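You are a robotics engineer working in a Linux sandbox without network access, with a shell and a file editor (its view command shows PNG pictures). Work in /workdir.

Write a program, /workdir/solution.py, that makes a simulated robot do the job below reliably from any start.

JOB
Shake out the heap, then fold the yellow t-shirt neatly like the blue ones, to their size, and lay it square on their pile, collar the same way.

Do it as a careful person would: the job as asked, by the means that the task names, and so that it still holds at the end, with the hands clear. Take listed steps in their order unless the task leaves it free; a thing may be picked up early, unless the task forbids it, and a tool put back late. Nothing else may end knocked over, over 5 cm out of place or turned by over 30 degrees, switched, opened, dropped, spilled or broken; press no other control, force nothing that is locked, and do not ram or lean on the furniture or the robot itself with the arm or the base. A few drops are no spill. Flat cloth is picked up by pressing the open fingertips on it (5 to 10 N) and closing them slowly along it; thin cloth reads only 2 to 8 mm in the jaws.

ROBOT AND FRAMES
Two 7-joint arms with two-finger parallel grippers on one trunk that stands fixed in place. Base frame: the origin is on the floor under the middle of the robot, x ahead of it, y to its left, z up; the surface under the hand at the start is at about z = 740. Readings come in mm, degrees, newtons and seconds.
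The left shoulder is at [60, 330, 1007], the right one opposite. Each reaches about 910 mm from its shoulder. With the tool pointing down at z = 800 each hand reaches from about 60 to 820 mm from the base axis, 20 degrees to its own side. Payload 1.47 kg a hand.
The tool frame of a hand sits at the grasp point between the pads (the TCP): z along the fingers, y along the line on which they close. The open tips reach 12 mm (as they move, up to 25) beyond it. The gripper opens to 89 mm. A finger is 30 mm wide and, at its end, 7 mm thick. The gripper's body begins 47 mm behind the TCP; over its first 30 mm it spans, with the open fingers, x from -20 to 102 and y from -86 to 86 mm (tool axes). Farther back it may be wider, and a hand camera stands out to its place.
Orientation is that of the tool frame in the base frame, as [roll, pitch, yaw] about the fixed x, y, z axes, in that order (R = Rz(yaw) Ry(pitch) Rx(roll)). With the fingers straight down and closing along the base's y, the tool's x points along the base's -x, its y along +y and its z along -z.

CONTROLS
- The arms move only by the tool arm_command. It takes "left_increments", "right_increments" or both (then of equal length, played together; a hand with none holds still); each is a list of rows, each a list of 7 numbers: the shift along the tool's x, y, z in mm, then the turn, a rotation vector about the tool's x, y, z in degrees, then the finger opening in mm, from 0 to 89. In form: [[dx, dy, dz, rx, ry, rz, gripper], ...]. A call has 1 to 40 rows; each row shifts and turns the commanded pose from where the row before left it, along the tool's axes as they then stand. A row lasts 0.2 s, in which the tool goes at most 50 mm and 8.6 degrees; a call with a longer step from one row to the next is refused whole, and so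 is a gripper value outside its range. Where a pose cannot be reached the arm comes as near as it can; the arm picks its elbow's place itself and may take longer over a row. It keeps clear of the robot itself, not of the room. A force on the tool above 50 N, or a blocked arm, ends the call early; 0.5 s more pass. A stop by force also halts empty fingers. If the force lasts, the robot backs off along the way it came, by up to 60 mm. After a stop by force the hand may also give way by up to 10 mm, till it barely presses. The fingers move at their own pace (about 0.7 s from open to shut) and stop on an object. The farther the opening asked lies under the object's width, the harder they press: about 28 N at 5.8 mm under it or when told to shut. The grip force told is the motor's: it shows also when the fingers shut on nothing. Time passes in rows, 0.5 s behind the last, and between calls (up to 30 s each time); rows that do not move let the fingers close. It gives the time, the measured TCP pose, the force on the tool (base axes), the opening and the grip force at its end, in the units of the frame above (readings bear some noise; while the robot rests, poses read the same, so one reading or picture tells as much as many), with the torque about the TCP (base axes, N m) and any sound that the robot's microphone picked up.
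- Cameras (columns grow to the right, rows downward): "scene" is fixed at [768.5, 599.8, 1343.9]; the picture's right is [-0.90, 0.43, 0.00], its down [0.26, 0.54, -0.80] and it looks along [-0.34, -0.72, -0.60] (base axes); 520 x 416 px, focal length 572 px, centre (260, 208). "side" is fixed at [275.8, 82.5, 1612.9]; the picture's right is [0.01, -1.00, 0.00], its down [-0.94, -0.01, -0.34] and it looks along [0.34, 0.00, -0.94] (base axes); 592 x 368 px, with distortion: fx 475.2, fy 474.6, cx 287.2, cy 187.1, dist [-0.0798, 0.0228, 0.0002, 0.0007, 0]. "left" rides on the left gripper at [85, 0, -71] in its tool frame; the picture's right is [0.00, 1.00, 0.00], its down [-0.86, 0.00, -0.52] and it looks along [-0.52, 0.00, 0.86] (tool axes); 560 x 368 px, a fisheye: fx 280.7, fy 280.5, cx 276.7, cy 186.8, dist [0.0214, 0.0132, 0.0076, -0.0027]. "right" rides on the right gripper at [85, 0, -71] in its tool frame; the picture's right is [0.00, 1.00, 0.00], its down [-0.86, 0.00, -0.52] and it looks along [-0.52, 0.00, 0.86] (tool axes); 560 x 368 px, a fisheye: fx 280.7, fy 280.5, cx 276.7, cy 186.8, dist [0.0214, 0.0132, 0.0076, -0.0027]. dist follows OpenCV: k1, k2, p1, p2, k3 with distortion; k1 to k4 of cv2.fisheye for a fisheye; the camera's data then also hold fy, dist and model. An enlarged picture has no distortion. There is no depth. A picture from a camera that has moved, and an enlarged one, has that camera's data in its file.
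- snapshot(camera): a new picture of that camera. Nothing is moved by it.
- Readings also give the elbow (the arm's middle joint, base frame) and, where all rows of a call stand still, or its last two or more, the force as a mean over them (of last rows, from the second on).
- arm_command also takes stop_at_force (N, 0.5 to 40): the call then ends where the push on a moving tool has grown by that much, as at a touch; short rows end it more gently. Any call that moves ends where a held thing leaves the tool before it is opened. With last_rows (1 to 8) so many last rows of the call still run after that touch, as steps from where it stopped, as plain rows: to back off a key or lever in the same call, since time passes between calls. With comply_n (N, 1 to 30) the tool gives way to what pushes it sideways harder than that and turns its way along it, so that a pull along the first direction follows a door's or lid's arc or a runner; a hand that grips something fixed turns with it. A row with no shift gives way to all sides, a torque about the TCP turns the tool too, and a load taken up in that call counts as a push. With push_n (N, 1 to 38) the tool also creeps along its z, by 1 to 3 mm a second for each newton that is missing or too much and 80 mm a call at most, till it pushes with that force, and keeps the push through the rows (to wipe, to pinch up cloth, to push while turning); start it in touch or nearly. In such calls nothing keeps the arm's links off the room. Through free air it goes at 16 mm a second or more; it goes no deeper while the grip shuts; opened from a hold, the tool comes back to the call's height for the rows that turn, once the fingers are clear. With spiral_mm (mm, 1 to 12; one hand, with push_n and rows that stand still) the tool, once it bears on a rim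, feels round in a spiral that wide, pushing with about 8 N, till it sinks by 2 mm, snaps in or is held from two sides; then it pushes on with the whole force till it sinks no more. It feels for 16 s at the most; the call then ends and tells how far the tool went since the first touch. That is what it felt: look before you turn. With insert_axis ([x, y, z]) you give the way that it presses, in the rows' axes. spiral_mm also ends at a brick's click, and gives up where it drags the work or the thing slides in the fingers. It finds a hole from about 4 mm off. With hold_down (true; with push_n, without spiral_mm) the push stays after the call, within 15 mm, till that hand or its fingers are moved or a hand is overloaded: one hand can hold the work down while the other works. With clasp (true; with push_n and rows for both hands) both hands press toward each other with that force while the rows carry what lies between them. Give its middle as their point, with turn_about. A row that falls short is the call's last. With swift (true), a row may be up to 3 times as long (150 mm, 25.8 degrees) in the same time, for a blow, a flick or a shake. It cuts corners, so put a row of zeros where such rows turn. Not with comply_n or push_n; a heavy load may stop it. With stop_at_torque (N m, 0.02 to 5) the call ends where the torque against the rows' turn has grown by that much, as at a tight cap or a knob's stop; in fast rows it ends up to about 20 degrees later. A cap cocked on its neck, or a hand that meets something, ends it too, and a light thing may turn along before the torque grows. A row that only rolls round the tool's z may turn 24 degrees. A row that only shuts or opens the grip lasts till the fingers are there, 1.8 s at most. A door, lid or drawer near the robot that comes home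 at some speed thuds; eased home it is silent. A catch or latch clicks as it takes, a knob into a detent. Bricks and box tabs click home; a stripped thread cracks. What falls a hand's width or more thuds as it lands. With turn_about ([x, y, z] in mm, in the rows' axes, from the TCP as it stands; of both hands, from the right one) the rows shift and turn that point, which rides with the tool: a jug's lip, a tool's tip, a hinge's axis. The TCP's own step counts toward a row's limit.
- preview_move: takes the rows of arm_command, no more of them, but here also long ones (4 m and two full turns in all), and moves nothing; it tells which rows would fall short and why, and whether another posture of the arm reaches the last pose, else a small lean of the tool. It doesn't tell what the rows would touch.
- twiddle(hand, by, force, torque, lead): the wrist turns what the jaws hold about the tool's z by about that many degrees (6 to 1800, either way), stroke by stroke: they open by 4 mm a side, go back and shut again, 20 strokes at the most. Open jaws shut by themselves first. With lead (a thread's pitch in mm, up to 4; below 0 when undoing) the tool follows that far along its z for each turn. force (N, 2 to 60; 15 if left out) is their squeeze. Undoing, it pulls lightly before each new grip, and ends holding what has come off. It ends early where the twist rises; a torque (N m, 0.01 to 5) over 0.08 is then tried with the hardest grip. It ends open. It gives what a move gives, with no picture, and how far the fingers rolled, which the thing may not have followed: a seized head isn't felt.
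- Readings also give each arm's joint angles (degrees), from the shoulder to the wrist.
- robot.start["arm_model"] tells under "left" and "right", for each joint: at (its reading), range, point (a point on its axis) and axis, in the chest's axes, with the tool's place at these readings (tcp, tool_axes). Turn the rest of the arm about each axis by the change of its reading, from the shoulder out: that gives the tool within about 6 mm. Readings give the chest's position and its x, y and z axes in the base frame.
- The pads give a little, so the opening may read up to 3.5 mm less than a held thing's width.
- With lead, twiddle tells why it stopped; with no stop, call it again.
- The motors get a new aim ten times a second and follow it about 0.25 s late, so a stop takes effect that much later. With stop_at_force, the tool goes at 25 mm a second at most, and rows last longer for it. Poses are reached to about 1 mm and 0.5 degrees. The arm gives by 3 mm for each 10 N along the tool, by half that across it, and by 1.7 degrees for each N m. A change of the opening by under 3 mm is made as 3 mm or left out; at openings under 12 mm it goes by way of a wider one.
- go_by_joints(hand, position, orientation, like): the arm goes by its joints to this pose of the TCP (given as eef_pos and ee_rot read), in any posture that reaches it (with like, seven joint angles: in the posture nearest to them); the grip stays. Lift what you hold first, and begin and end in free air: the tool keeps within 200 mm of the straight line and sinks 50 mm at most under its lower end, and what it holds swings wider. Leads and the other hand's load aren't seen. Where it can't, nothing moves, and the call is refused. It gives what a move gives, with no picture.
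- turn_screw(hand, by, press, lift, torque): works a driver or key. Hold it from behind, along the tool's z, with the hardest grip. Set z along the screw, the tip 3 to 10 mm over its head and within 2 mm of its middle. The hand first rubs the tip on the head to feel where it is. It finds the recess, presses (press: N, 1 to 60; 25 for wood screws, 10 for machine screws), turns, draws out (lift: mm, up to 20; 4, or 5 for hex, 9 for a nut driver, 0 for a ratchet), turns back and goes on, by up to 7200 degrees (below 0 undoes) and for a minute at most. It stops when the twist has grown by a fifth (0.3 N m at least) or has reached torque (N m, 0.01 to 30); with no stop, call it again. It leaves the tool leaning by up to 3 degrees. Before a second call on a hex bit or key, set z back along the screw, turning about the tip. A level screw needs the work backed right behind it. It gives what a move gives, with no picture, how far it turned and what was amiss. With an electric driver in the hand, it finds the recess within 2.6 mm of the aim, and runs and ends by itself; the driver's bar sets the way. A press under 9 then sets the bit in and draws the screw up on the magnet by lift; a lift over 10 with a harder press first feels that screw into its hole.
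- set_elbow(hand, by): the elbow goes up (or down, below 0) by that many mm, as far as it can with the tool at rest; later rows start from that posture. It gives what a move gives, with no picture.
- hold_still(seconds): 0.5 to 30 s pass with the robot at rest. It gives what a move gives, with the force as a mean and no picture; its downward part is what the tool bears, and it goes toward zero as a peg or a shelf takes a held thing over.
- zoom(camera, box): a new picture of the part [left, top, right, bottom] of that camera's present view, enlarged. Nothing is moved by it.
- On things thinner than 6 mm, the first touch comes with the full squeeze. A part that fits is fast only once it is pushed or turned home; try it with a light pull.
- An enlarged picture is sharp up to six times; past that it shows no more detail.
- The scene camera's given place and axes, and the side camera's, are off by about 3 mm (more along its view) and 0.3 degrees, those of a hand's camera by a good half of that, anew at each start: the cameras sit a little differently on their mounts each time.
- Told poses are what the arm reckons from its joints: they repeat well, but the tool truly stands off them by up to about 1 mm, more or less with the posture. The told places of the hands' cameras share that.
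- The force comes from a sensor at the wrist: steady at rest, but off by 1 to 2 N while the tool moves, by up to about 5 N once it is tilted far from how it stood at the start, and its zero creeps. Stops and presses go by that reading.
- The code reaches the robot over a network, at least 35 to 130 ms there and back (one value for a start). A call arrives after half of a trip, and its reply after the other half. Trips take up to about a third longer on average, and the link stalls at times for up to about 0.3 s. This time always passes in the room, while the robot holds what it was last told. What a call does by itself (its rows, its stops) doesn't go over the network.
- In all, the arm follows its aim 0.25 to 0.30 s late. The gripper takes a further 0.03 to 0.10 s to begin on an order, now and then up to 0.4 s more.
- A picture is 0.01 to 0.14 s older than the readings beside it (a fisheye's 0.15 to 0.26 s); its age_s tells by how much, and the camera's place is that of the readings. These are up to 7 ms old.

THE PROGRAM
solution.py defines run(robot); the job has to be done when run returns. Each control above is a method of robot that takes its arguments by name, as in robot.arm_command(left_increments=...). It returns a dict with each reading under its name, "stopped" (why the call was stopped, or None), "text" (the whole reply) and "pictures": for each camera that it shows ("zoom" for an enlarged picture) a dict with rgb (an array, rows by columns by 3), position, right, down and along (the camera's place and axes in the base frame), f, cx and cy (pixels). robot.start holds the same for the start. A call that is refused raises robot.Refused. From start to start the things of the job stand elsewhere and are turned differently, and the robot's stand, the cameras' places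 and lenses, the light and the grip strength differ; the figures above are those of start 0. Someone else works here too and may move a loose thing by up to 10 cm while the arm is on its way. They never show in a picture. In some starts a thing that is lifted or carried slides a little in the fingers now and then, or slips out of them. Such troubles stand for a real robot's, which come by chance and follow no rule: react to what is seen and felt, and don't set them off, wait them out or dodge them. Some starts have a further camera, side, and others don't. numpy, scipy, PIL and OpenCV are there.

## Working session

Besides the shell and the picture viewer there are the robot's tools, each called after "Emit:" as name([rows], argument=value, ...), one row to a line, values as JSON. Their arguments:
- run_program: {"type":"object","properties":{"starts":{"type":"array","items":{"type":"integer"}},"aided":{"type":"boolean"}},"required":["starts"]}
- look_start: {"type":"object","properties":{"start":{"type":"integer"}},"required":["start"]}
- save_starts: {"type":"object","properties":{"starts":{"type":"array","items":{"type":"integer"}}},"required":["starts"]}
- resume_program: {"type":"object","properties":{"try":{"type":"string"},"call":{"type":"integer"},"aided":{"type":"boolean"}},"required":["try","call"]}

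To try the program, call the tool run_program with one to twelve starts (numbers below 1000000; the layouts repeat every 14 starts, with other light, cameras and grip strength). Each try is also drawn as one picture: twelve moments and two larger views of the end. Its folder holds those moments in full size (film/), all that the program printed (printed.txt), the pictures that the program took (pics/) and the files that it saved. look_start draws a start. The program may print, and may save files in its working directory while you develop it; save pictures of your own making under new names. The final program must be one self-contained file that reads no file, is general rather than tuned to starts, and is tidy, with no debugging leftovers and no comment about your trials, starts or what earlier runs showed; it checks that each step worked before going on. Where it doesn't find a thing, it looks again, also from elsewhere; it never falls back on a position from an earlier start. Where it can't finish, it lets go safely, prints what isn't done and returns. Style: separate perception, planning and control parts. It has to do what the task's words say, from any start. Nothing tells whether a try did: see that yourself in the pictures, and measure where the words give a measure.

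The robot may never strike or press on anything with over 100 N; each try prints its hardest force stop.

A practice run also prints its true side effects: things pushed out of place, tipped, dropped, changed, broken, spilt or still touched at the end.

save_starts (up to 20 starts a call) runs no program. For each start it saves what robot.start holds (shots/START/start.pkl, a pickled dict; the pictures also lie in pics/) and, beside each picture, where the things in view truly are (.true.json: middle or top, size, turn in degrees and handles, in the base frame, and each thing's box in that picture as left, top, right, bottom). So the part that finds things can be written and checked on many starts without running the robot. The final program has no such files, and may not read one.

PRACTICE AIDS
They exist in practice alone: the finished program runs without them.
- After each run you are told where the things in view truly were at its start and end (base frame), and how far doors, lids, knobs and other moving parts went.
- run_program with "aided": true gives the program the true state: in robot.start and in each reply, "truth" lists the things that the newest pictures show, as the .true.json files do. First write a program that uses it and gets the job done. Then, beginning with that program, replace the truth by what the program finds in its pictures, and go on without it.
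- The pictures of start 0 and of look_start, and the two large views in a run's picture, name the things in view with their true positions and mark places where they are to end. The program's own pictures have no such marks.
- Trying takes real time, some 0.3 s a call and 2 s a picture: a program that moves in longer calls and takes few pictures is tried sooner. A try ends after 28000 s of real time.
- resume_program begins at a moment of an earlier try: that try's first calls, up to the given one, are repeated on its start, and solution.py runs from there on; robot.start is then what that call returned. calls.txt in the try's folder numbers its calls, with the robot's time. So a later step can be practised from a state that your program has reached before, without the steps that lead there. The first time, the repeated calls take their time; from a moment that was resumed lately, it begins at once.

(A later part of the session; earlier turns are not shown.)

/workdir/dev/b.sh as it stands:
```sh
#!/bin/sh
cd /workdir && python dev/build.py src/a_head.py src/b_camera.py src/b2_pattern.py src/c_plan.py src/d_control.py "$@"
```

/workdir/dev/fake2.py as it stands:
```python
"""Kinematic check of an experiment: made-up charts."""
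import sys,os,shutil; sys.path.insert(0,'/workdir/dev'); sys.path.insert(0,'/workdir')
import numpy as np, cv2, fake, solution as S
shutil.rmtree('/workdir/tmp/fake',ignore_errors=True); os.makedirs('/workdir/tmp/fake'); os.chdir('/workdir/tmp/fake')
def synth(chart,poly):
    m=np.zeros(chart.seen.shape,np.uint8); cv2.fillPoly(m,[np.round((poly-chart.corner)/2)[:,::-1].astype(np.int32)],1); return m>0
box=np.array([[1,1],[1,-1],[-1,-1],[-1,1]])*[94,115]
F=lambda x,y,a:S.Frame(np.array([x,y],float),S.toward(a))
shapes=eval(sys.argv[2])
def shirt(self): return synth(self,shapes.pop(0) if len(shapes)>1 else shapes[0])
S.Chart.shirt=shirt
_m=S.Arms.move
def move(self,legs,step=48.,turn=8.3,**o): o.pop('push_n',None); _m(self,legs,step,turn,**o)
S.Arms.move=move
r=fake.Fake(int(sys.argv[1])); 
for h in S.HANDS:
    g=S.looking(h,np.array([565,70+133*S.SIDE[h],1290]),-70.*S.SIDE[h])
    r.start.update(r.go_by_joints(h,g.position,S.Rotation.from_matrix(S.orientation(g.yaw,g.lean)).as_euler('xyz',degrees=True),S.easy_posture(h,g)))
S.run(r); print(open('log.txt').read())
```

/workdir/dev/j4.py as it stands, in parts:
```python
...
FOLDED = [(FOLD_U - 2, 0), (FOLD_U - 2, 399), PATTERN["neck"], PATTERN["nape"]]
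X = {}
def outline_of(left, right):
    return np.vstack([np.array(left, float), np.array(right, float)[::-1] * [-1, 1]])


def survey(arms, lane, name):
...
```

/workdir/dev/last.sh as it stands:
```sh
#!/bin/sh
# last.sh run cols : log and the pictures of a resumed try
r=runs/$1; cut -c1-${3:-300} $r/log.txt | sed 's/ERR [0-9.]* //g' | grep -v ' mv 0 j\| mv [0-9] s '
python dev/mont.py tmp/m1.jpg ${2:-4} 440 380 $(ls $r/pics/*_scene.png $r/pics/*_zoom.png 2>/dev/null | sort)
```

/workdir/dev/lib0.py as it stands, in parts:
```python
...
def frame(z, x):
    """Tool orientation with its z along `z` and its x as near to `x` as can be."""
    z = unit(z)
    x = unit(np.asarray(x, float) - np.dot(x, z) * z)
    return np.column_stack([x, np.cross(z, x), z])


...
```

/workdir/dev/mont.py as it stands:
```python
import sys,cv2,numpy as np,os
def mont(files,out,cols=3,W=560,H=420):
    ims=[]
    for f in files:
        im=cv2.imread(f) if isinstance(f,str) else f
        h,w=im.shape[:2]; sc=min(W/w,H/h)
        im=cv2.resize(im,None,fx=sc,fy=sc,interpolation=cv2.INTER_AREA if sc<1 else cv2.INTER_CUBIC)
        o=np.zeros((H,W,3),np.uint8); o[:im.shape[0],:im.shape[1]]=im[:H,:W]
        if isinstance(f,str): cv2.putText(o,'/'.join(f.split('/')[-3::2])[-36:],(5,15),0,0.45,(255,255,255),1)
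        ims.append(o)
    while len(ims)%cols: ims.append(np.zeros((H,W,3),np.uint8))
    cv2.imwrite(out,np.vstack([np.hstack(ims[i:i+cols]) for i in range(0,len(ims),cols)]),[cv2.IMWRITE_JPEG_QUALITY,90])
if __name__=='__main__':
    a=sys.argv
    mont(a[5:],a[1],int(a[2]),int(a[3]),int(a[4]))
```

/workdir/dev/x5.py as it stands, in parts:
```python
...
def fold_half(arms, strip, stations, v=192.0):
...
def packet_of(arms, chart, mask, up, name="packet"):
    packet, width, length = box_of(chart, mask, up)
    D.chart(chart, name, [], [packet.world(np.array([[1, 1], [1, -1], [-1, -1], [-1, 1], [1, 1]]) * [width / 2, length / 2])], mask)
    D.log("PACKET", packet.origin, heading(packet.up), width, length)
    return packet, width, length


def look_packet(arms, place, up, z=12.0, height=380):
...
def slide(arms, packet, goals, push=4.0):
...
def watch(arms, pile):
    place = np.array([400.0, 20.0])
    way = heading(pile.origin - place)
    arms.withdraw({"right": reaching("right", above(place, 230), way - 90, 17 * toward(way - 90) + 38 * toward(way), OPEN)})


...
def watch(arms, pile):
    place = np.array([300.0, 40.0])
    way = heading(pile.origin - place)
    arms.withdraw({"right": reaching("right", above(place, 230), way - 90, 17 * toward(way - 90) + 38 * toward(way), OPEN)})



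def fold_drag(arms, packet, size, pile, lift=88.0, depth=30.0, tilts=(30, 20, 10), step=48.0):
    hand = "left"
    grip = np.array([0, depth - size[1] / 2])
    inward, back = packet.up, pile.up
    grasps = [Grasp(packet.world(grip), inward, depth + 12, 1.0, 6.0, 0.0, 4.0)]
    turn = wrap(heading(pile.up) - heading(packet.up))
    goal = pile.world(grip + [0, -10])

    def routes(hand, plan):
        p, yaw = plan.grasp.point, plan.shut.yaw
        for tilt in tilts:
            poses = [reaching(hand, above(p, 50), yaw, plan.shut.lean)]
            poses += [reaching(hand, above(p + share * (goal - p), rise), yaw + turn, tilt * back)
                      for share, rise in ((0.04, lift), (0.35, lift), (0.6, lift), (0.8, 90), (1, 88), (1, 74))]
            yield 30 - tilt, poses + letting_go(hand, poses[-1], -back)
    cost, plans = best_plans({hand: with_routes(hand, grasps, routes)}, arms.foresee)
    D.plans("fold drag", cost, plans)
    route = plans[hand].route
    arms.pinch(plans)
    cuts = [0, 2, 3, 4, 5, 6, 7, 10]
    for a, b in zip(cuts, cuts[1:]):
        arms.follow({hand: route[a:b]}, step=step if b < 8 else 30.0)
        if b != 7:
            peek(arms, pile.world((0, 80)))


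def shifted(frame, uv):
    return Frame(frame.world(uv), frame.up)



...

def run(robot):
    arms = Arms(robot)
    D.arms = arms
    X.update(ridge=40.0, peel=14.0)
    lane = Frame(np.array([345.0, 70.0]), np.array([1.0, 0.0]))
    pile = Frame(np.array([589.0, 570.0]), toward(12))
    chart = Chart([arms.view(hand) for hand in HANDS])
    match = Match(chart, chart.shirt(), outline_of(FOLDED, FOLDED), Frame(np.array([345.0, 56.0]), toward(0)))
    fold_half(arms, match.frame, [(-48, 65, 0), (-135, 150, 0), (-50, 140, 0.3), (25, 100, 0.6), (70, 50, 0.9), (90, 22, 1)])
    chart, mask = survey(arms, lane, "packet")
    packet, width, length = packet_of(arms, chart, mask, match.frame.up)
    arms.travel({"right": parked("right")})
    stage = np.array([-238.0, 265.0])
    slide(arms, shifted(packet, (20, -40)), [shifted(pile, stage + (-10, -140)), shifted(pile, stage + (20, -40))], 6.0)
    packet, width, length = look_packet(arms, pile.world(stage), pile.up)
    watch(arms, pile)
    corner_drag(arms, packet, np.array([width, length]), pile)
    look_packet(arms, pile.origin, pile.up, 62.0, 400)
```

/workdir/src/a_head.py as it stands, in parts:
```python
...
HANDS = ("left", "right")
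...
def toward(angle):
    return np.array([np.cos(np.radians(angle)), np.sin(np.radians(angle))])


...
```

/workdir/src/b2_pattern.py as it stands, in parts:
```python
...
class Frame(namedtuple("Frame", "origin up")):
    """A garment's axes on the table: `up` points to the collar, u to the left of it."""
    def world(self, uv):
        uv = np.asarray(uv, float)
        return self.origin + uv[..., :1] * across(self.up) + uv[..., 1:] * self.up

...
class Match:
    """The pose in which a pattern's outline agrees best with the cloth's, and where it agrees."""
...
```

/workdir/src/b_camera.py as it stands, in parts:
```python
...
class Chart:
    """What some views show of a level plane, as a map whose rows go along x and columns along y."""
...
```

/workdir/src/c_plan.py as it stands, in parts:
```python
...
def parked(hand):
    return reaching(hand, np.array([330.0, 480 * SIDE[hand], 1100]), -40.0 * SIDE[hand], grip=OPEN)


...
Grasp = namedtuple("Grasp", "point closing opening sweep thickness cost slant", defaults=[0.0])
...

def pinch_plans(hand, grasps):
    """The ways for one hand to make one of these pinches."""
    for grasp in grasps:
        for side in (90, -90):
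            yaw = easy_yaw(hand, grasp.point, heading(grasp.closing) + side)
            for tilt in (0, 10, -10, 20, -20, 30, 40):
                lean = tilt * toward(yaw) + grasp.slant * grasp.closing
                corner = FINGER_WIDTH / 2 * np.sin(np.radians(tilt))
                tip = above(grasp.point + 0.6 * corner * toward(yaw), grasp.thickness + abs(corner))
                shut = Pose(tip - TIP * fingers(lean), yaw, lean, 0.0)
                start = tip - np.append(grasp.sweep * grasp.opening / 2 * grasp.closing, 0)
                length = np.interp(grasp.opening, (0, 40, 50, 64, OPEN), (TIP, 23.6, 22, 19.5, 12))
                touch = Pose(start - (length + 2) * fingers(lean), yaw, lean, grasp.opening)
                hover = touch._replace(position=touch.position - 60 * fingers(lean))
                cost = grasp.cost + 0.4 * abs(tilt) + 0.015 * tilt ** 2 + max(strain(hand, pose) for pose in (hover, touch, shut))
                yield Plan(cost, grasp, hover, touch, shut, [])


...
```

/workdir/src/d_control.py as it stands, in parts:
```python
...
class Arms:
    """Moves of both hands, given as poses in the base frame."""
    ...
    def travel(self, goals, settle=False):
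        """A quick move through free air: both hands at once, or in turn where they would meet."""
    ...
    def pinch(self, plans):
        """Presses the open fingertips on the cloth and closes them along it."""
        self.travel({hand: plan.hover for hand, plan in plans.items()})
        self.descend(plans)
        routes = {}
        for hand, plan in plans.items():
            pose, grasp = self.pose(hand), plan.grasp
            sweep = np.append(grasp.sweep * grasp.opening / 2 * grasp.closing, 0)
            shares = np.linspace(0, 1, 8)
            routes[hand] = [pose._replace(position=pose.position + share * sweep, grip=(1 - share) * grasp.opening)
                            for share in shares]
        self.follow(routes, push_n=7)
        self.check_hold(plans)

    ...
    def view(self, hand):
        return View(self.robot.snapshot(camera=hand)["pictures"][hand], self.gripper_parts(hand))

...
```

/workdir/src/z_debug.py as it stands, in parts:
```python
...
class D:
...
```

```bash
cd /workdir && dev/last.sh 018_start3 | tail -22; python dev/mont.py tmp/m1.jpg 4 460 420 $(ls runs/018_start3/pics/*_zoom.png)
```

```text
 179.2   151s   mv 5  L [462,127,783] y 90 l [8,0] g 7.2 F [-0.2,0,0.7] R [458,-19,782] y -78 l [18,0] g 2.4 F [0.5,-0.2,0.4]  | [[580,107,741],[553,6,741],[604,86,743],[594,33,750]] [675,57,742] 0.29 782
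 181.3   162s   mv 6  L [426,128,864] y 90 l [4,0] g 24 F [-0.2,-0.2,0.3] R [424,-18.1,863] y -78 l [9,-1] g 24 F [0.2,-0.3,0.2]  | [[580,107,741],[553,6,741],[605,86,742],[594,33,749]] [675,57,743] 0.3 783
 192.5   177s PACKET [562,54] -0.9 191 234
 198.3   188s   mv 3  L [525,76,768] y -8 l [0,0] g 80 F [0,-0.1,2.3]  | [[580,107,741],[553,6,741],[605,86,742],[593,33,747]] [675,58,742] 0.29 783
 199.6   200s   mv 4 p L [525,76,765] y -8 l [0,0] g 80 F [0,-0.2,4.6]  | [[580,107,741],[553,6,741],[605,86,743],[593,33,747]] [675,58,742] 0.29 784
 199.6   200s pressed at 10
 204.2   236s   mv 20 p L [841,403,765] y 6 l [24,2] g 81 F [-1.1,-0.4,4.4]  | [[892,435,741],[883,330,741],[922,418,742],[920,366,749]] [991,400,743] 0.29 785 BLUE [[589,570,12],[600,582,10]]
 205.3   248s   mv 2  L [840,404,842] y 6 l [24,2] g 80 F [0.3,0.4,0.3]  | [[892,435,741],[882,330,741],[922,418,742],[919,366,749]] [992,400,743] 0.29 785
 208.3   255s PACKET [885,380] 7.97 197 226
 214.7   260s PLAN corner drag 0 left at [791,438] closing -37 sweep 1 open 50 yaw 53 lean [10,-7] cost 0 end lean [25,-16]
 217.4   269s   mv 3  L [768,457,771] y 53 l [10,-7] g 50 F [-0.2,0.4,1.1]  | [[892,435,741],[882,330,741],[922,418,742],[919,366,749]] [992,400,743] 0.29 785
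 219.6   296s   mv 8 p L [789,443,771] y 53 l [10,-7] g 8.4 F [-1.8,1.3,5.9]  | [[894,433,741],[883,329,741],[925,416,742],[921,364,749]] [995,398,743] 0.29 784
 221.5   320s   mv 4  L [767,451,841] y 53 l [25,-16] g 5.2 F [0.2,0.3,0.4]  | [[874,443,741],[869,336,741],[906,427,741],[903,373,748]] [980,410,744] 0.29 832
 222.9   345s   mv 3  L [688,500,841] y 56 l [25,-16] g 5.2 F [-0.5,0.1,0]  | [[793,491,741],[790,384,741],[826,475,741],[822,422,748]] [900,459,744] 0.29 833
 223.9   366s   mv 2  L [642,527,842] y 57 l [25,-16] g 5.2 F [0.2,-0.2,0.1]  | [[780,511,742],[751,404,741],[788,493,745],[785,439,751]] [859,479,742] 0.29 833
 225.1   393s   mv 2  L [596,556,845] y 57 l [25,-16] g 5.2 F [-0.1,0.3,0.1]  | [[749,532,753],[709,427,741],[739,512,760],[735,458,759]] [805,497,742] 0.28 837
 226.2   410s   mv 2  L [550,584,846] y 57 l [25,-16] g 5.2 F [0.2,-0.1,0]  | [[715,553,781],[686,444,742],[705,529,786],[695,477,778]] [759,522,755] 0.28 838 BLUE [[579,577,11],[595,585,9]]
 227.3   423s   mv 2  L [510,608,846] y 57 l [25,-16] g 5.2 F [0.3,0,0]  | [[681,581,800],[672,458,746],[667,551,796],[659,497,798]] [715,546,762] 0.28 837
 228.3   432s   mv 2  L [473,631,846] y 57 l [25,-16] g 5.2 F [-0.2,0,0.1]  | [[643,604,799],[643,474,760],[629,574,796],[621,520,799]] [696,564,787] 0.3 837 BLUE [[571,585,7],[592,588,7]]
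 229.2   450s   mv 1  L [473,632,835] y 57 l [25,-16] g 5.2 F [0,0.1,0]  | [[643,604,799],[643,474,760],[629,574,796],[621,519,799]] [696,564,787] 0.31 826 BLUE [[571,585,6],[592,588,7]]
 231.3   462s   mv 6  L [446,649,917] y 57 l [12,-8] g 24 F [-0.1,-0.1,0.3]  | [[643,604,799],[643,474,760],[629,573,796],[621,519,800]] [696,564,787] 0.31 818
 234.1   470s PACKET [581,551] 4.76 192 225
```

View /workdir/tmp/m1.jpg

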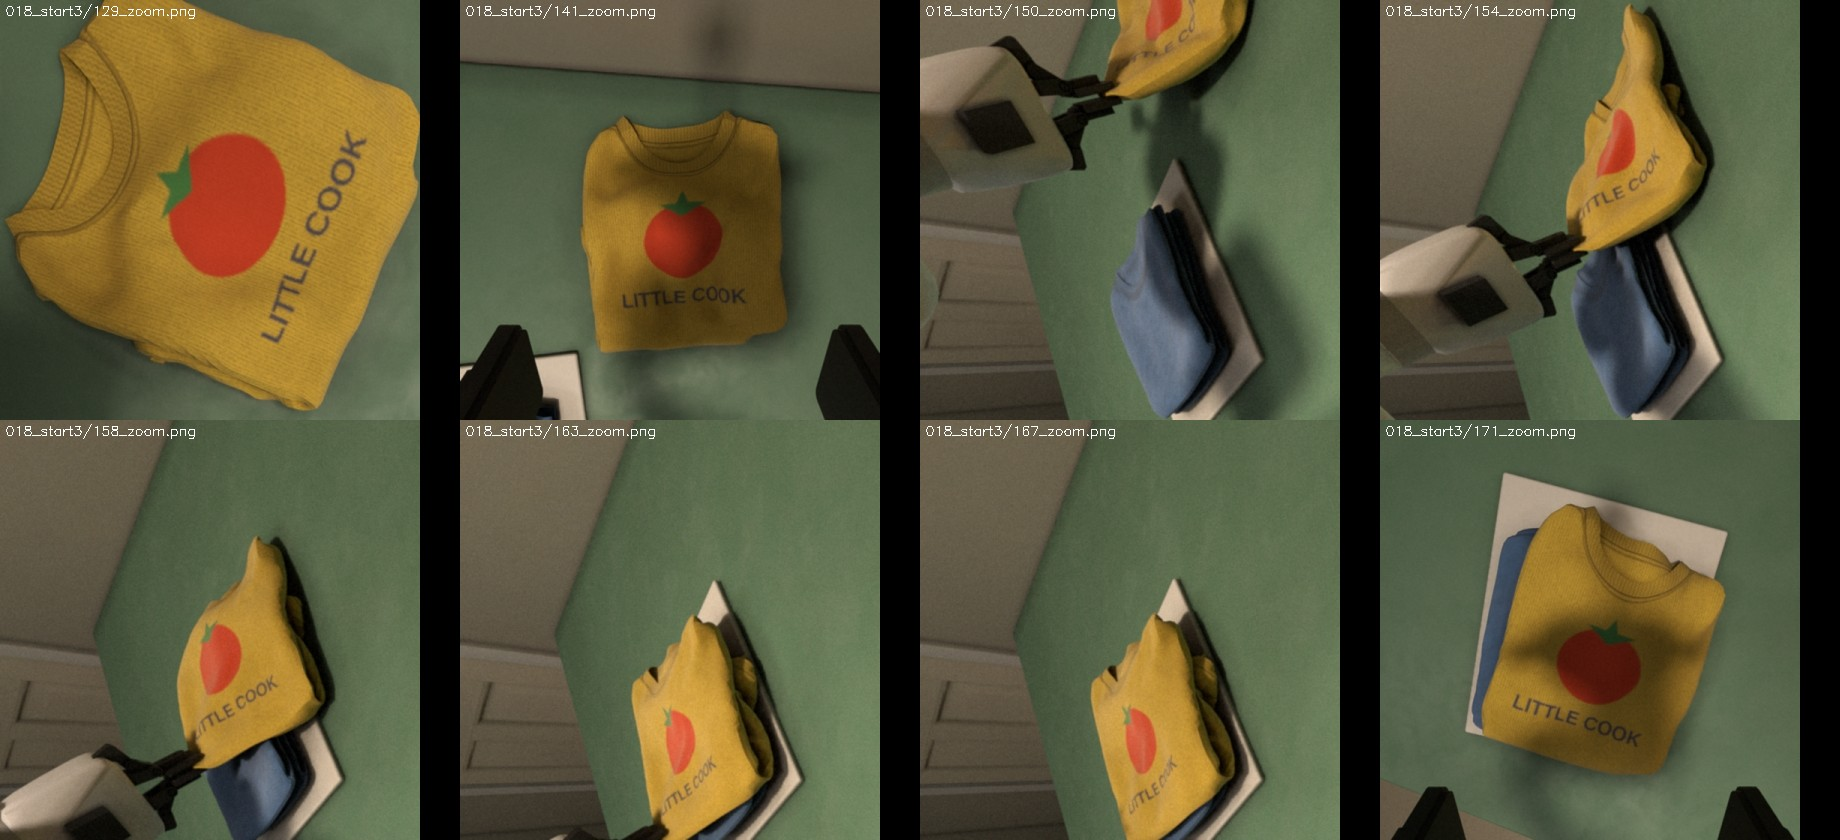

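```bash
cd /workdir && python - <<'E'
p='src/c_plan.py'; s=open(p).read()
s=s.replace('''                start = tip - np.append(grasp.sweep * grasp.opening / 2 * grasp.closing, 0)
''','''                start = tip - closing_shift(grasp)
''')
s=s.replace('''def pinch_plans(''','''def closing_shift(grasp):
    """How the hand moves while its fingers close, so that the lower fingertip stays on the table."""
    drop = max(0.0, grasp.opening / 2 * np.sin(np.radians(grasp.slant)) - grasp.thickness / 2)
    return np.append(grasp.sweep * grasp.opening / 2 * grasp.closing, -drop)


def pinch_plans(''')
open(p,'w').write(s)
p='src/d_control.py'; s=open(p).read()
s=s.replace('''            sweep = np.append(grasp.sweep * grasp.opening / 2 * grasp.closing, 0)
''','')
s=s.replace("share * sweep,","share * closing_shift(grasp),")
open(p,'w').write(s)
s=open('dev/x5.py').read()
s=s[:s.index('def run(robot)')]
s=s.replace("grasps = [Grasp(packet.world(grip), inward, depth + 12, 1.0, 6.0, 0.0, 4.0)]","grasps = [Grasp(packet.world(grip), inward, depth + 12, 1.0, 4.0, slant, slant) for slant in range(6, 36, 3)]")
s+='''
def run(robot):
    arms = Arms(robot)
    D.arms = arms
    X.update(ridge=40.0, peel=14.0)
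    lane = Frame(np.array([345.0, 70.0]), np.array([1.0, 0.0]))
    pile = Frame(np.array([589.0, 570.0]), toward(12))
    chart = Chart([arms.view(hand) for hand in HANDS])
    match = Match(chart, chart.shirt(), outline_of(FOLDED, FOLDED), Frame(np.array([345.0, 56.0]), toward(0)))
    fold_half(arms, match.frame, [(-45, 60, 0), (-122, 136, 0), (-40, 125, 0.3), (25, 90, 0.6), (70, 48, 0.9), (90, 22, 1)])
    chart, mask = survey(arms, lane, "packet")
    packet, width, length = packet_of(arms, chart, mask, match.frame.up)
    arms.travel({"right": parked("right")})
    slide(arms, shifted(packet, (0, -65)), [shifted(pile, (-250, 242)), shifted(pile, (4, 242))], 6.0)
    packet, width, length = look_packet(arms, pile.world((0, 300)), pile.up)
    watch(arms, pile)
    fold_drag(arms, packet, np.array([width, length]), pile, step=40.0)
    look_packet(arms, pile.origin, pile.up, 62.0, 400)
'''
open('dev/x6.py','w').write(s)
E
dev/b.sh dev/j4.py dev/x6.py && python dev/fake2.py 3 "[F(345,56,0).world(S.whole(S.FOLDED)),F(560,56,0).world(box),F(889,634,12).world(box)]" | cut -c1-150 | tail -24
```

```text
  26.9     6s   mv 4  L [495,56,767] y 9 l [0,0] g 80 F [0,0,0] 
  26.9     6s pressed at 12
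  33.6     6s   mv 31  L [813,620,764] y 21 l [28,11] g 80 F [0,0,0] 
  34.5     6s   mv 2  L [813,620,844] y 21 l [28,11] g 80 F [0,0,0] 
  36.5     6s   mv 0 j L [818,609,1023] y 20 l [36,13] g 80 F [0,0,0] 
  37.4     6s   mv 2 s L [818,609,1023] y 20 l [36,13] g 89 F [0,0,0] 
  37.4     6s PACKET [889,634] 12.09 190 232
  39.4     6s   mv 0 j R [287,30,989] y -29 l [33,25] g 89 F [0,0,0] 
  40.3     6s   mv 2 s R [287,30,989] y -29 l [33,25] g 89 F [0,0,0] 
  40.3     7s PLAN fold drag 44 left at [805,616] closing 12 sweep 1 open 42 yaw 102 lean [23,5] cost 44 end lean [10,2]
  41.8     7s   mv 5 s L [750,604,828] y 102 l [23,5] g 42 F [0,0,0] 
  42.9     7s   mv 3  L [774,609,774] y 102 l [23,5] g 42 F [0,0,0] 
  45.0     7s   mv 8  L [795,614,767] y 102 l [23,5] g 2.4 F [0,0,0] 
  46.3     7s   mv 4  L [785,611,852] y 102 l [18,5] g 2.4 F [0,0,0] 
  47.4     7s   mv 3  L [692,592,853] y 102 l [10,2] g 2.4 F [0,0,0] 
  48.3     7s   mv 2  L [615,575,853] y 102 l [10,2] g 2.4 F [0,0,0] 
  49.2     7s   mv 2  L [553,562,855] y 102 l [10,2] g 2.4 F [0,0,0] 
  50.1     7s   mv 2  L [491,549,853] y 102 l [10,2] g 2.4 F [0,0,0] 
  50.8     7s   mv 1  L [491,549,839] y 102 l [10,2] g 2.4 F [0,0,0] 
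  52.5     7s   mv 6  L [456,542,919] y 102 l [5,1] g 24 F [0,0,0] 
  54.5     7s   mv 0 j L [534,545,1047] y 24 l [15,7] g 24 F [0,0,0] 
  55.4     7s   mv 2 s L [534,545,1047] y 24 l [15,7] g 89 F [0,0,0] 
  55.4     7s PACKET [889,634] 12.09 190 232
```

```bash
cd /workdir; ls; ls runs; wc -l src/*.py dev/j4.py dev/x6.py solution.py; cat dev/b.sh; cat dev/last.sh
```

```text
dev
pics
runs
shots
solution.py
src
start0
tmp
002_start1
003_start0
004_start0
004_start1
004_start4
005_start0
005_start1
005_start10
005_start2
005_start3
005_start4
005_start5
005_start6
006_start1
007_start0
007_start1
007_start10
007_start11
007_start2
007_start3
007_start4
007_start9
008_start0
008_start1
008_start10
008_start4
009_start0
009_start1
009_start10
009_start11
009_start2
009_start3
009_start4
009_start5
009_start6
009_start7
009_start8
009_start9
010_start0
010_start1
010_start10
010_start11
010_start2
010_start3
010_start4
010_start5
010_start6
010_start7
010_start8
010_start9
011_start3
012_start0
013_start0
013_start1
013_start10
013_start11
013_start2
013_start3
013_start4
013_start5
013_start6
013_start7
013_start8
013_start9
014_start0
014_start1
014_start10
014_start11
014_start2
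014_start3
014_start4
014_start5
014_start6
014_start7
014_start8
014_start9
015_start3
016_start3
017_start3
018_start3
    48 src/a_head.py
   110 src/b2_pattern.py
    96 src/b_camera.py
   321 src/c_plan.py
   160 src/d_control.py
    84 src/z_debug.py
   309 dev/j4.py
   275 dev/x6.py
  1403 solution.py
  2806 total
#!/bin/sh
cd /workdir && python dev/build.py src/a_head.py src/b_camera.py src/b2_pattern.py src/c_plan.py src/d_control.py "$@"
#!/bin/sh
# last.sh run cols : log and the pictures of a resumed try
r=runs/$1; cut -c1-${3:-300} $r/log.txt | sed 's/ERR [0-9.]* //g' | grep -v ' mv 0 j\| mv [0-9] s '
python dev/mont.py tmp/m1.jpg ${2:-4} 440 380 $(ls $r/pics/*_scene.png $r/pics/*_zoom.png 2>/dev/null | sort)
```

```bash
cd /workdir; cat src/a_head.py src/b_camera.py src/b2_pattern.py
```

```text
"""Shake out the yellow t-shirt, fold it like the blue ones and lay it on their pile.

Lengths are in mm, angles in degrees, forces in N, places in the robot's base frame.
"""
from collections import namedtuple

import cv2
import numpy as np
from scipy import ndimage
from scipy.spatial import cKDTree
from scipy.spatial.transform import Rotation

HANDS = ("left", "right")
SIDE = {"left": 1, "right": -1}
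OTHER = {"left": "right", "right": "left"}
SHOULDER = {"left": np.array([60.0, 330.0, 1007.0]), "right": np.array([60.0, -330.0, 1007.0])}
TABLE_Z = 740.0
OPEN = 89.0
RELEASE = 24.0  # the opening that lets cloth go
TIP = 25.0  # the shut fingers end this far beyond the TCP
FINGER_WIDTH = 30.0
SHAKE_AT = 170.0  # how far along the lane the shirt is shaken


def unit(v):
    v = np.asarray(v, float)
    return v / max(np.linalg.norm(v), 1e-9)


def heading(v):
    return float(np.degrees(np.arctan2(v[1], v[0])))


def toward(angle):
    return np.array([np.cos(np.radians(angle)), np.sin(np.radians(angle))])


def wrap(angle, period=360.0):
    return (angle + period / 2) % period - period / 2


def across(v):
    return np.array([-v[1], v[0]])


def above(xy, height):
    return np.array([xy[0], xy[1], TABLE_Z + height])


# ---------------------------------------------------------------------------------------------
# Perception
# ---------------------------------------------------------------------------------------------

class View:
    """A picture of a hand's camera (fisheye or enlarged) with the camera's geometry."""

    def __init__(self, picture, gripper=()):
        self.rgb = np.asarray(picture["rgb"])
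        self.position = np.asarray(picture["position"], float)
        self.axes = np.array([picture["right"], picture["down"], picture["along"]], float)
        self.focal = np.array([picture["f"], picture.get("fy", picture["f"])], float)
        self.centre = np.array([picture["cx"], picture["cy"]], float)
        self.fisheye = np.asarray(picture["dist"], float) if picture.get("model") == "fisheye" else None
        self.clear = np.ones(self.rgb.shape[:2], np.uint8)
        for corners in gripper:
            outline = np.clip(self.project(corners), -5000, 5000).astype(np.int32)
            cv2.fillConvexPoly(self.clear, cv2.convexHull(outline), 0)

    def project(self, points):
        local = (np.asarray(points, float) - self.position) @ self.axes.T
        if self.fisheye is None:
            scale = 1 / np.maximum(local[..., 2], 1e-3)
        else:
            radius = np.maximum(np.hypot(local[..., 0], local[..., 1]), 1e-9)
            angle = np.arctan2(radius, local[..., 2])
            square = np.minimum(angle, 1.4) ** 2
            scale = angle * (1 + square * np.polyval(self.fisheye[::-1], square)) / radius
        return local[..., :2] * scale[..., None] * self.focal + self.centre


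class Chart:
    """What some views show of a level plane, as a map whose rows go along x and columns along y."""

    def __init__(self, views, z=TABLE_Z + 3, corner=(200.0, -480.0), size=(800, 1280), step=2.0):
        self.corner, self.step = np.asarray(corner, float), step
        x, y = np.meshgrid(*(c + np.arange(0, s, step) for c, s in zip(corner, size)), indexing="ij")
        self.xy = np.stack([x, y], -1)
        points = np.stack([x, y, np.full_like(x, z)], -1)
        self.rgb = np.zeros(x.shape + (3,), np.float32)
        nearest = np.full(x.shape, np.inf)
        for view in views:
            pixels = view.project(points).astype(np.float32)
            distance = np.linalg.norm(self.xy - view.position[:2], axis=-1)
            better = (cv2.remap(view.clear, pixels, None, cv2.INTER_NEAREST) > 0) & (distance < nearest)
            self.rgb[better] = cv2.remap(view.rgb, pixels, None, cv2.INTER_LINEAR)[better]
            nearest[better] = distance[better]
        self.seen = np.isfinite(nearest)
        level = np.log(cv2.GaussianBlur(self.rgb, (0, 0), 0.7) + 4)
        self.light = level[..., 1]
        warm, yellow = level[..., 0] - level[..., 1], level[..., 1] - level[..., 2]
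        self.green = self.seen & (warm < 0.03) & (yellow > 0.1) & (self.light > 3.2)
        mat = [np.median(c[self.green]) for c in (warm, yellow)] if self.green.sum() > 500 else (-0.15, 0.28)
        self.warm, self.yellow = warm - mat[0], yellow - mat[1]  # colours as they differ from the mat's

    def blob(self, mask, least=1500.0):
        """The largest patch of a mask with its holes filled, or None if under `least` square mm."""
        mask = cv2.morphologyEx((mask & self.seen).astype(np.uint8), cv2.MORPH_OPEN, np.ones((3, 3), np.uint8))
        count, labels, stats, _ = cv2.connectedComponentsWithStats(mask)
        if count < 2 or stats[1:, cv2.CC_STAT_AREA].max() * self.step ** 2 < least:
            return None
        return ndimage.binary_fill_holes(labels == 1 + np.argmax(stats[1:, cv2.CC_STAT_AREA]))

    def shirt(self):
        yellow = (self.yellow > 0.42) & (self.warm > 0.15) & (self.yellow > self.warm - 0.05)
        return self.blob(cv2.morphologyEx(yellow.astype(np.uint8), cv2.MORPH_CLOSE, np.ones((3, 3), np.uint8)) > 0)

    def blue(self):
        return self.blob((self.yellow < -0.3) & (self.warm < 0.13), 8000)

    def outline(self, mask):
        contours, _ = cv2.findContours(mask.astype(np.uint8), cv2.RETR_EXTERNAL, cv2.CHAIN_APPROX_NONE)
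        return self.corner + self.step * max(contours, key=len)[:, 0, ::-1]

    def sample(self, values, xy):
        index = np.moveaxis((np.asarray(xy, float) - self.corner) / self.step, -1, 0)
        return ndimage.map_coordinates(values.astype(np.float32), index, order=1, mode="nearest")


def tip_near(chart, mask, point, radius=45.0):
    """For a point on the cloth's outline: the direction that leads from it into the cloth."""
    cloth = chart.xy[mask]
    return unit(cloth[np.linalg.norm(cloth - point, axis=1) < radius].mean(axis=0) - point)


def tips(chart, mask, radius=45.0):
    """The corners that stick out of the cloth's outline, as (point, inward direction, bluntness)."""
    outline = chart.outline(mask)
    reach = int(radius / chart.step)
    disc = cv2.getStructuringElement(cv2.MORPH_ELLIPSE, (2 * reach + 1,) * 2).astype(np.float32)
    blunt = chart.sample(cv2.filter2D(mask.astype(np.float32), -1, disc / disc.sum()), outline)
    blunt = ndimage.gaussian_filter1d(blunt, 1.5, mode="wrap")
    sharpest = (blunt == ndimage.minimum_filter1d(blunt, reach + 1, mode="wrap")) & (blunt < 0.46)
    return [(outline[i], tip_near(chart, mask, outline[i], radius), float(blunt[i])) for i in np.flatnonzero(sharpest)]


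# The right half of a t-shirt that lies flat: u runs across it from the middle, v up from the hem.
PATTERN = {"hem": (160, 0), "armpit": (158, 242), "underarm": (196, 236), "cuff": (238, 316),
           "shoulder": (157, 370), "neck": (50, 418), "nape": (20, 406)}
HALF_WIDTH, LENGTH = PATTERN["hem"][0], PATTERN["neck"][1]


class Frame(namedtuple("Frame", "origin up")):
    """A garment's axes on the table: `up` points to the collar, u to the left of it."""

    def world(self, uv):
        uv = np.asarray(uv, float)
        return self.origin + uv[..., :1] * across(self.up) + uv[..., 1:] * self.up

    def local(self, xy):
        return (np.asarray(xy, float) - self.origin) @ np.array([across(self.up), self.up]).T

    def direction(self, uv):
        return self.world(unit(uv)) - self.origin


def resample(loop, spacing, smooth=0.0):
    """Evenly spaced points of a closed line, with their outward normals."""
    closed = np.vstack([loop, loop[:1]])
    length = np.r_[0, np.cumsum(np.linalg.norm(np.diff(closed, axis=0), axis=1))]
    stations = np.linspace(0, length[-1], max(8, int(length[-1] / spacing)), endpoint=False)
    points = np.column_stack([np.interp(stations, length, closed[:, k]) for k in (0, 1)])
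    soft = ndimage.gaussian_filter1d(points, smooth, axis=0, mode="wrap") if smooth else points
    tangents = np.roll(soft, -1, axis=0) - np.roll(soft, 1, axis=0)
    turning = np.sign(cv2.contourArea(points.astype(np.float32), oriented=True))
    normals = turning * tangents[:, ::-1] * [1, -1]
    return points, normals / np.maximum(np.linalg.norm(normals, axis=1, keepdims=True), 1e-9)


def whole(half):
    half = np.array(half, float)
    return np.vstack([half, half[::-1] * [-1, 1]])


class Match:
    """The pose in which a pattern's outline agrees best with the cloth's, and where it agrees."""

    def __init__(self, chart, mask, pattern=whole(list(PATTERN.values())), guess=None, about=None):
        self.pattern = pattern
        self.uv, self.uv_normals = resample(pattern, 10.0, 0.6)
        self.edge, self.normals = resample(chart.outline(mask), 5.0, 1.5)
        self.tree = cKDTree(np.hstack([self.edge, 22 * self.normals]))
        self.cloth = chart.xy[::4, ::4][mask[::4, ::4]]
        self.area = mask.sum() * chart.step ** 2
        frames = [self.refined(frame) for frame in ([guess] if guess else self.voted(about))]
        self.frame = max(frames, key=self.merit)
        self.misses = self.pairs(self.frame)[0]

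    def voted(self, about, keep=14, cell=12.0):
        """Likely poses: at each turn, edge points that face the same way vote for a shift."""
        edge, normals = self.edge[::2], self.normals[::2]
        low, cells = edge.mean(axis=0) - 30 * cell, 60
        peaks = []
        for angle in range(0, 360, 5) if about is None else heading(about) + np.arange(-25, 26, 5):
            turned = Frame(np.zeros(2), toward(angle))
            i, j = np.nonzero(turned.world(self.uv_normals) @ normals.T > 0.95)
            middles = edge[j] - turned.world(self.uv[i] - [0, LENGTH / 2])
            index = np.clip(((middles - low) / cell).astype(int), 0, cells - 1)
            once = np.unique((i * cells + index[:, 0]) * cells + index[:, 1]) % cells ** 2
            votes = cv2.blur(np.bincount(once, minlength=cells ** 2).reshape(cells, cells).astype(np.float32), (2, 2))
            best = np.unravel_index(np.argmax(votes), votes.shape)
            peaks.append((votes[best], Frame(low + cell * np.array(best) - turned.up * LENGTH / 2, turned.up)))
        heights = np.array([votes for votes, _ in peaks])
        order = np.argsort(-heights * (heights == ndimage.maximum_filter1d(heights, 3, mode="wrap")), kind="stable")
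        return [peaks[k][1] for k in order[:keep]]

    def pairs(self, frame):
        """For each point of the pattern: how far it misses the cloth's edge, and the edge point nearest to it."""
        return self.tree.query(np.hstack([frame.world(self.uv), 22 * (frame.world(self.uv_normals) - frame.origin)]))

    def refined(self, frame):
        for tolerance in (30, 25, 20, 16, 13, 11, 10, 10):
            misses, nearest = self.pairs(frame)
            weights = 1 / (1 + (misses / tolerance) ** 4)
            points, normals = frame.world(self.uv), self.normals[nearest]
            pivot = np.average(points, axis=0, weights=weights)
            arms = (points - pivot) / 200
            rows = np.column_stack([normals, arms[:, 0] * normals[:, 1] - arms[:, 1] * normals[:, 0]])
            errors = np.sum((self.edge[nearest] - points) * normals, axis=1)
            step = np.linalg.solve((rows.T * weights) @ rows + 0.3 * np.eye(3), (rows.T * weights) @ errors)
            offset = frame.origin - pivot
            frame = Frame(frame.origin + step[:2] + step[2] / 200 * across(offset),
                          toward(heading(frame.up) + np.degrees(step[2] / 200)))
        return frame

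    def overhang(self, frame, margin=8.0):
        """The share of the cloth that lies outside the pattern."""
        polygon = self.pattern.astype(np.float32)
        return np.mean([cv2.pointPolygonTest(polygon, tuple(p), True) < -margin for p in frame.local(self.cloth)[::3]])

    def merit(self, frame):
        return np.mean(1 / (1 + (self.pairs(frame)[0] / 11) ** 4)) - 1.5 * self.overhang(frame)

    def agreement(self, uv=None, radius=45.0, tolerance=15.0):
        """The share of the pattern's outline, in all or round a place, along which the cloth's edge runs."""
        near = np.ones(len(self.uv), bool) if uv is None else np.linalg.norm(self.uv - uv, axis=1) < radius
        return float(np.mean(self.misses[near] < tolerance))

    def edge_at(self, uv):
        """The point of the cloth's edge that answers to this point of the pattern's."""
        return self.edge[self.pairs(self.frame)[1][np.argmin(np.linalg.norm(self.uv - uv, axis=1))]]


    def nearest(self, point):
        return self.edge[np.argmin(np.linalg.norm(self.edge - point, axis=1))]
```

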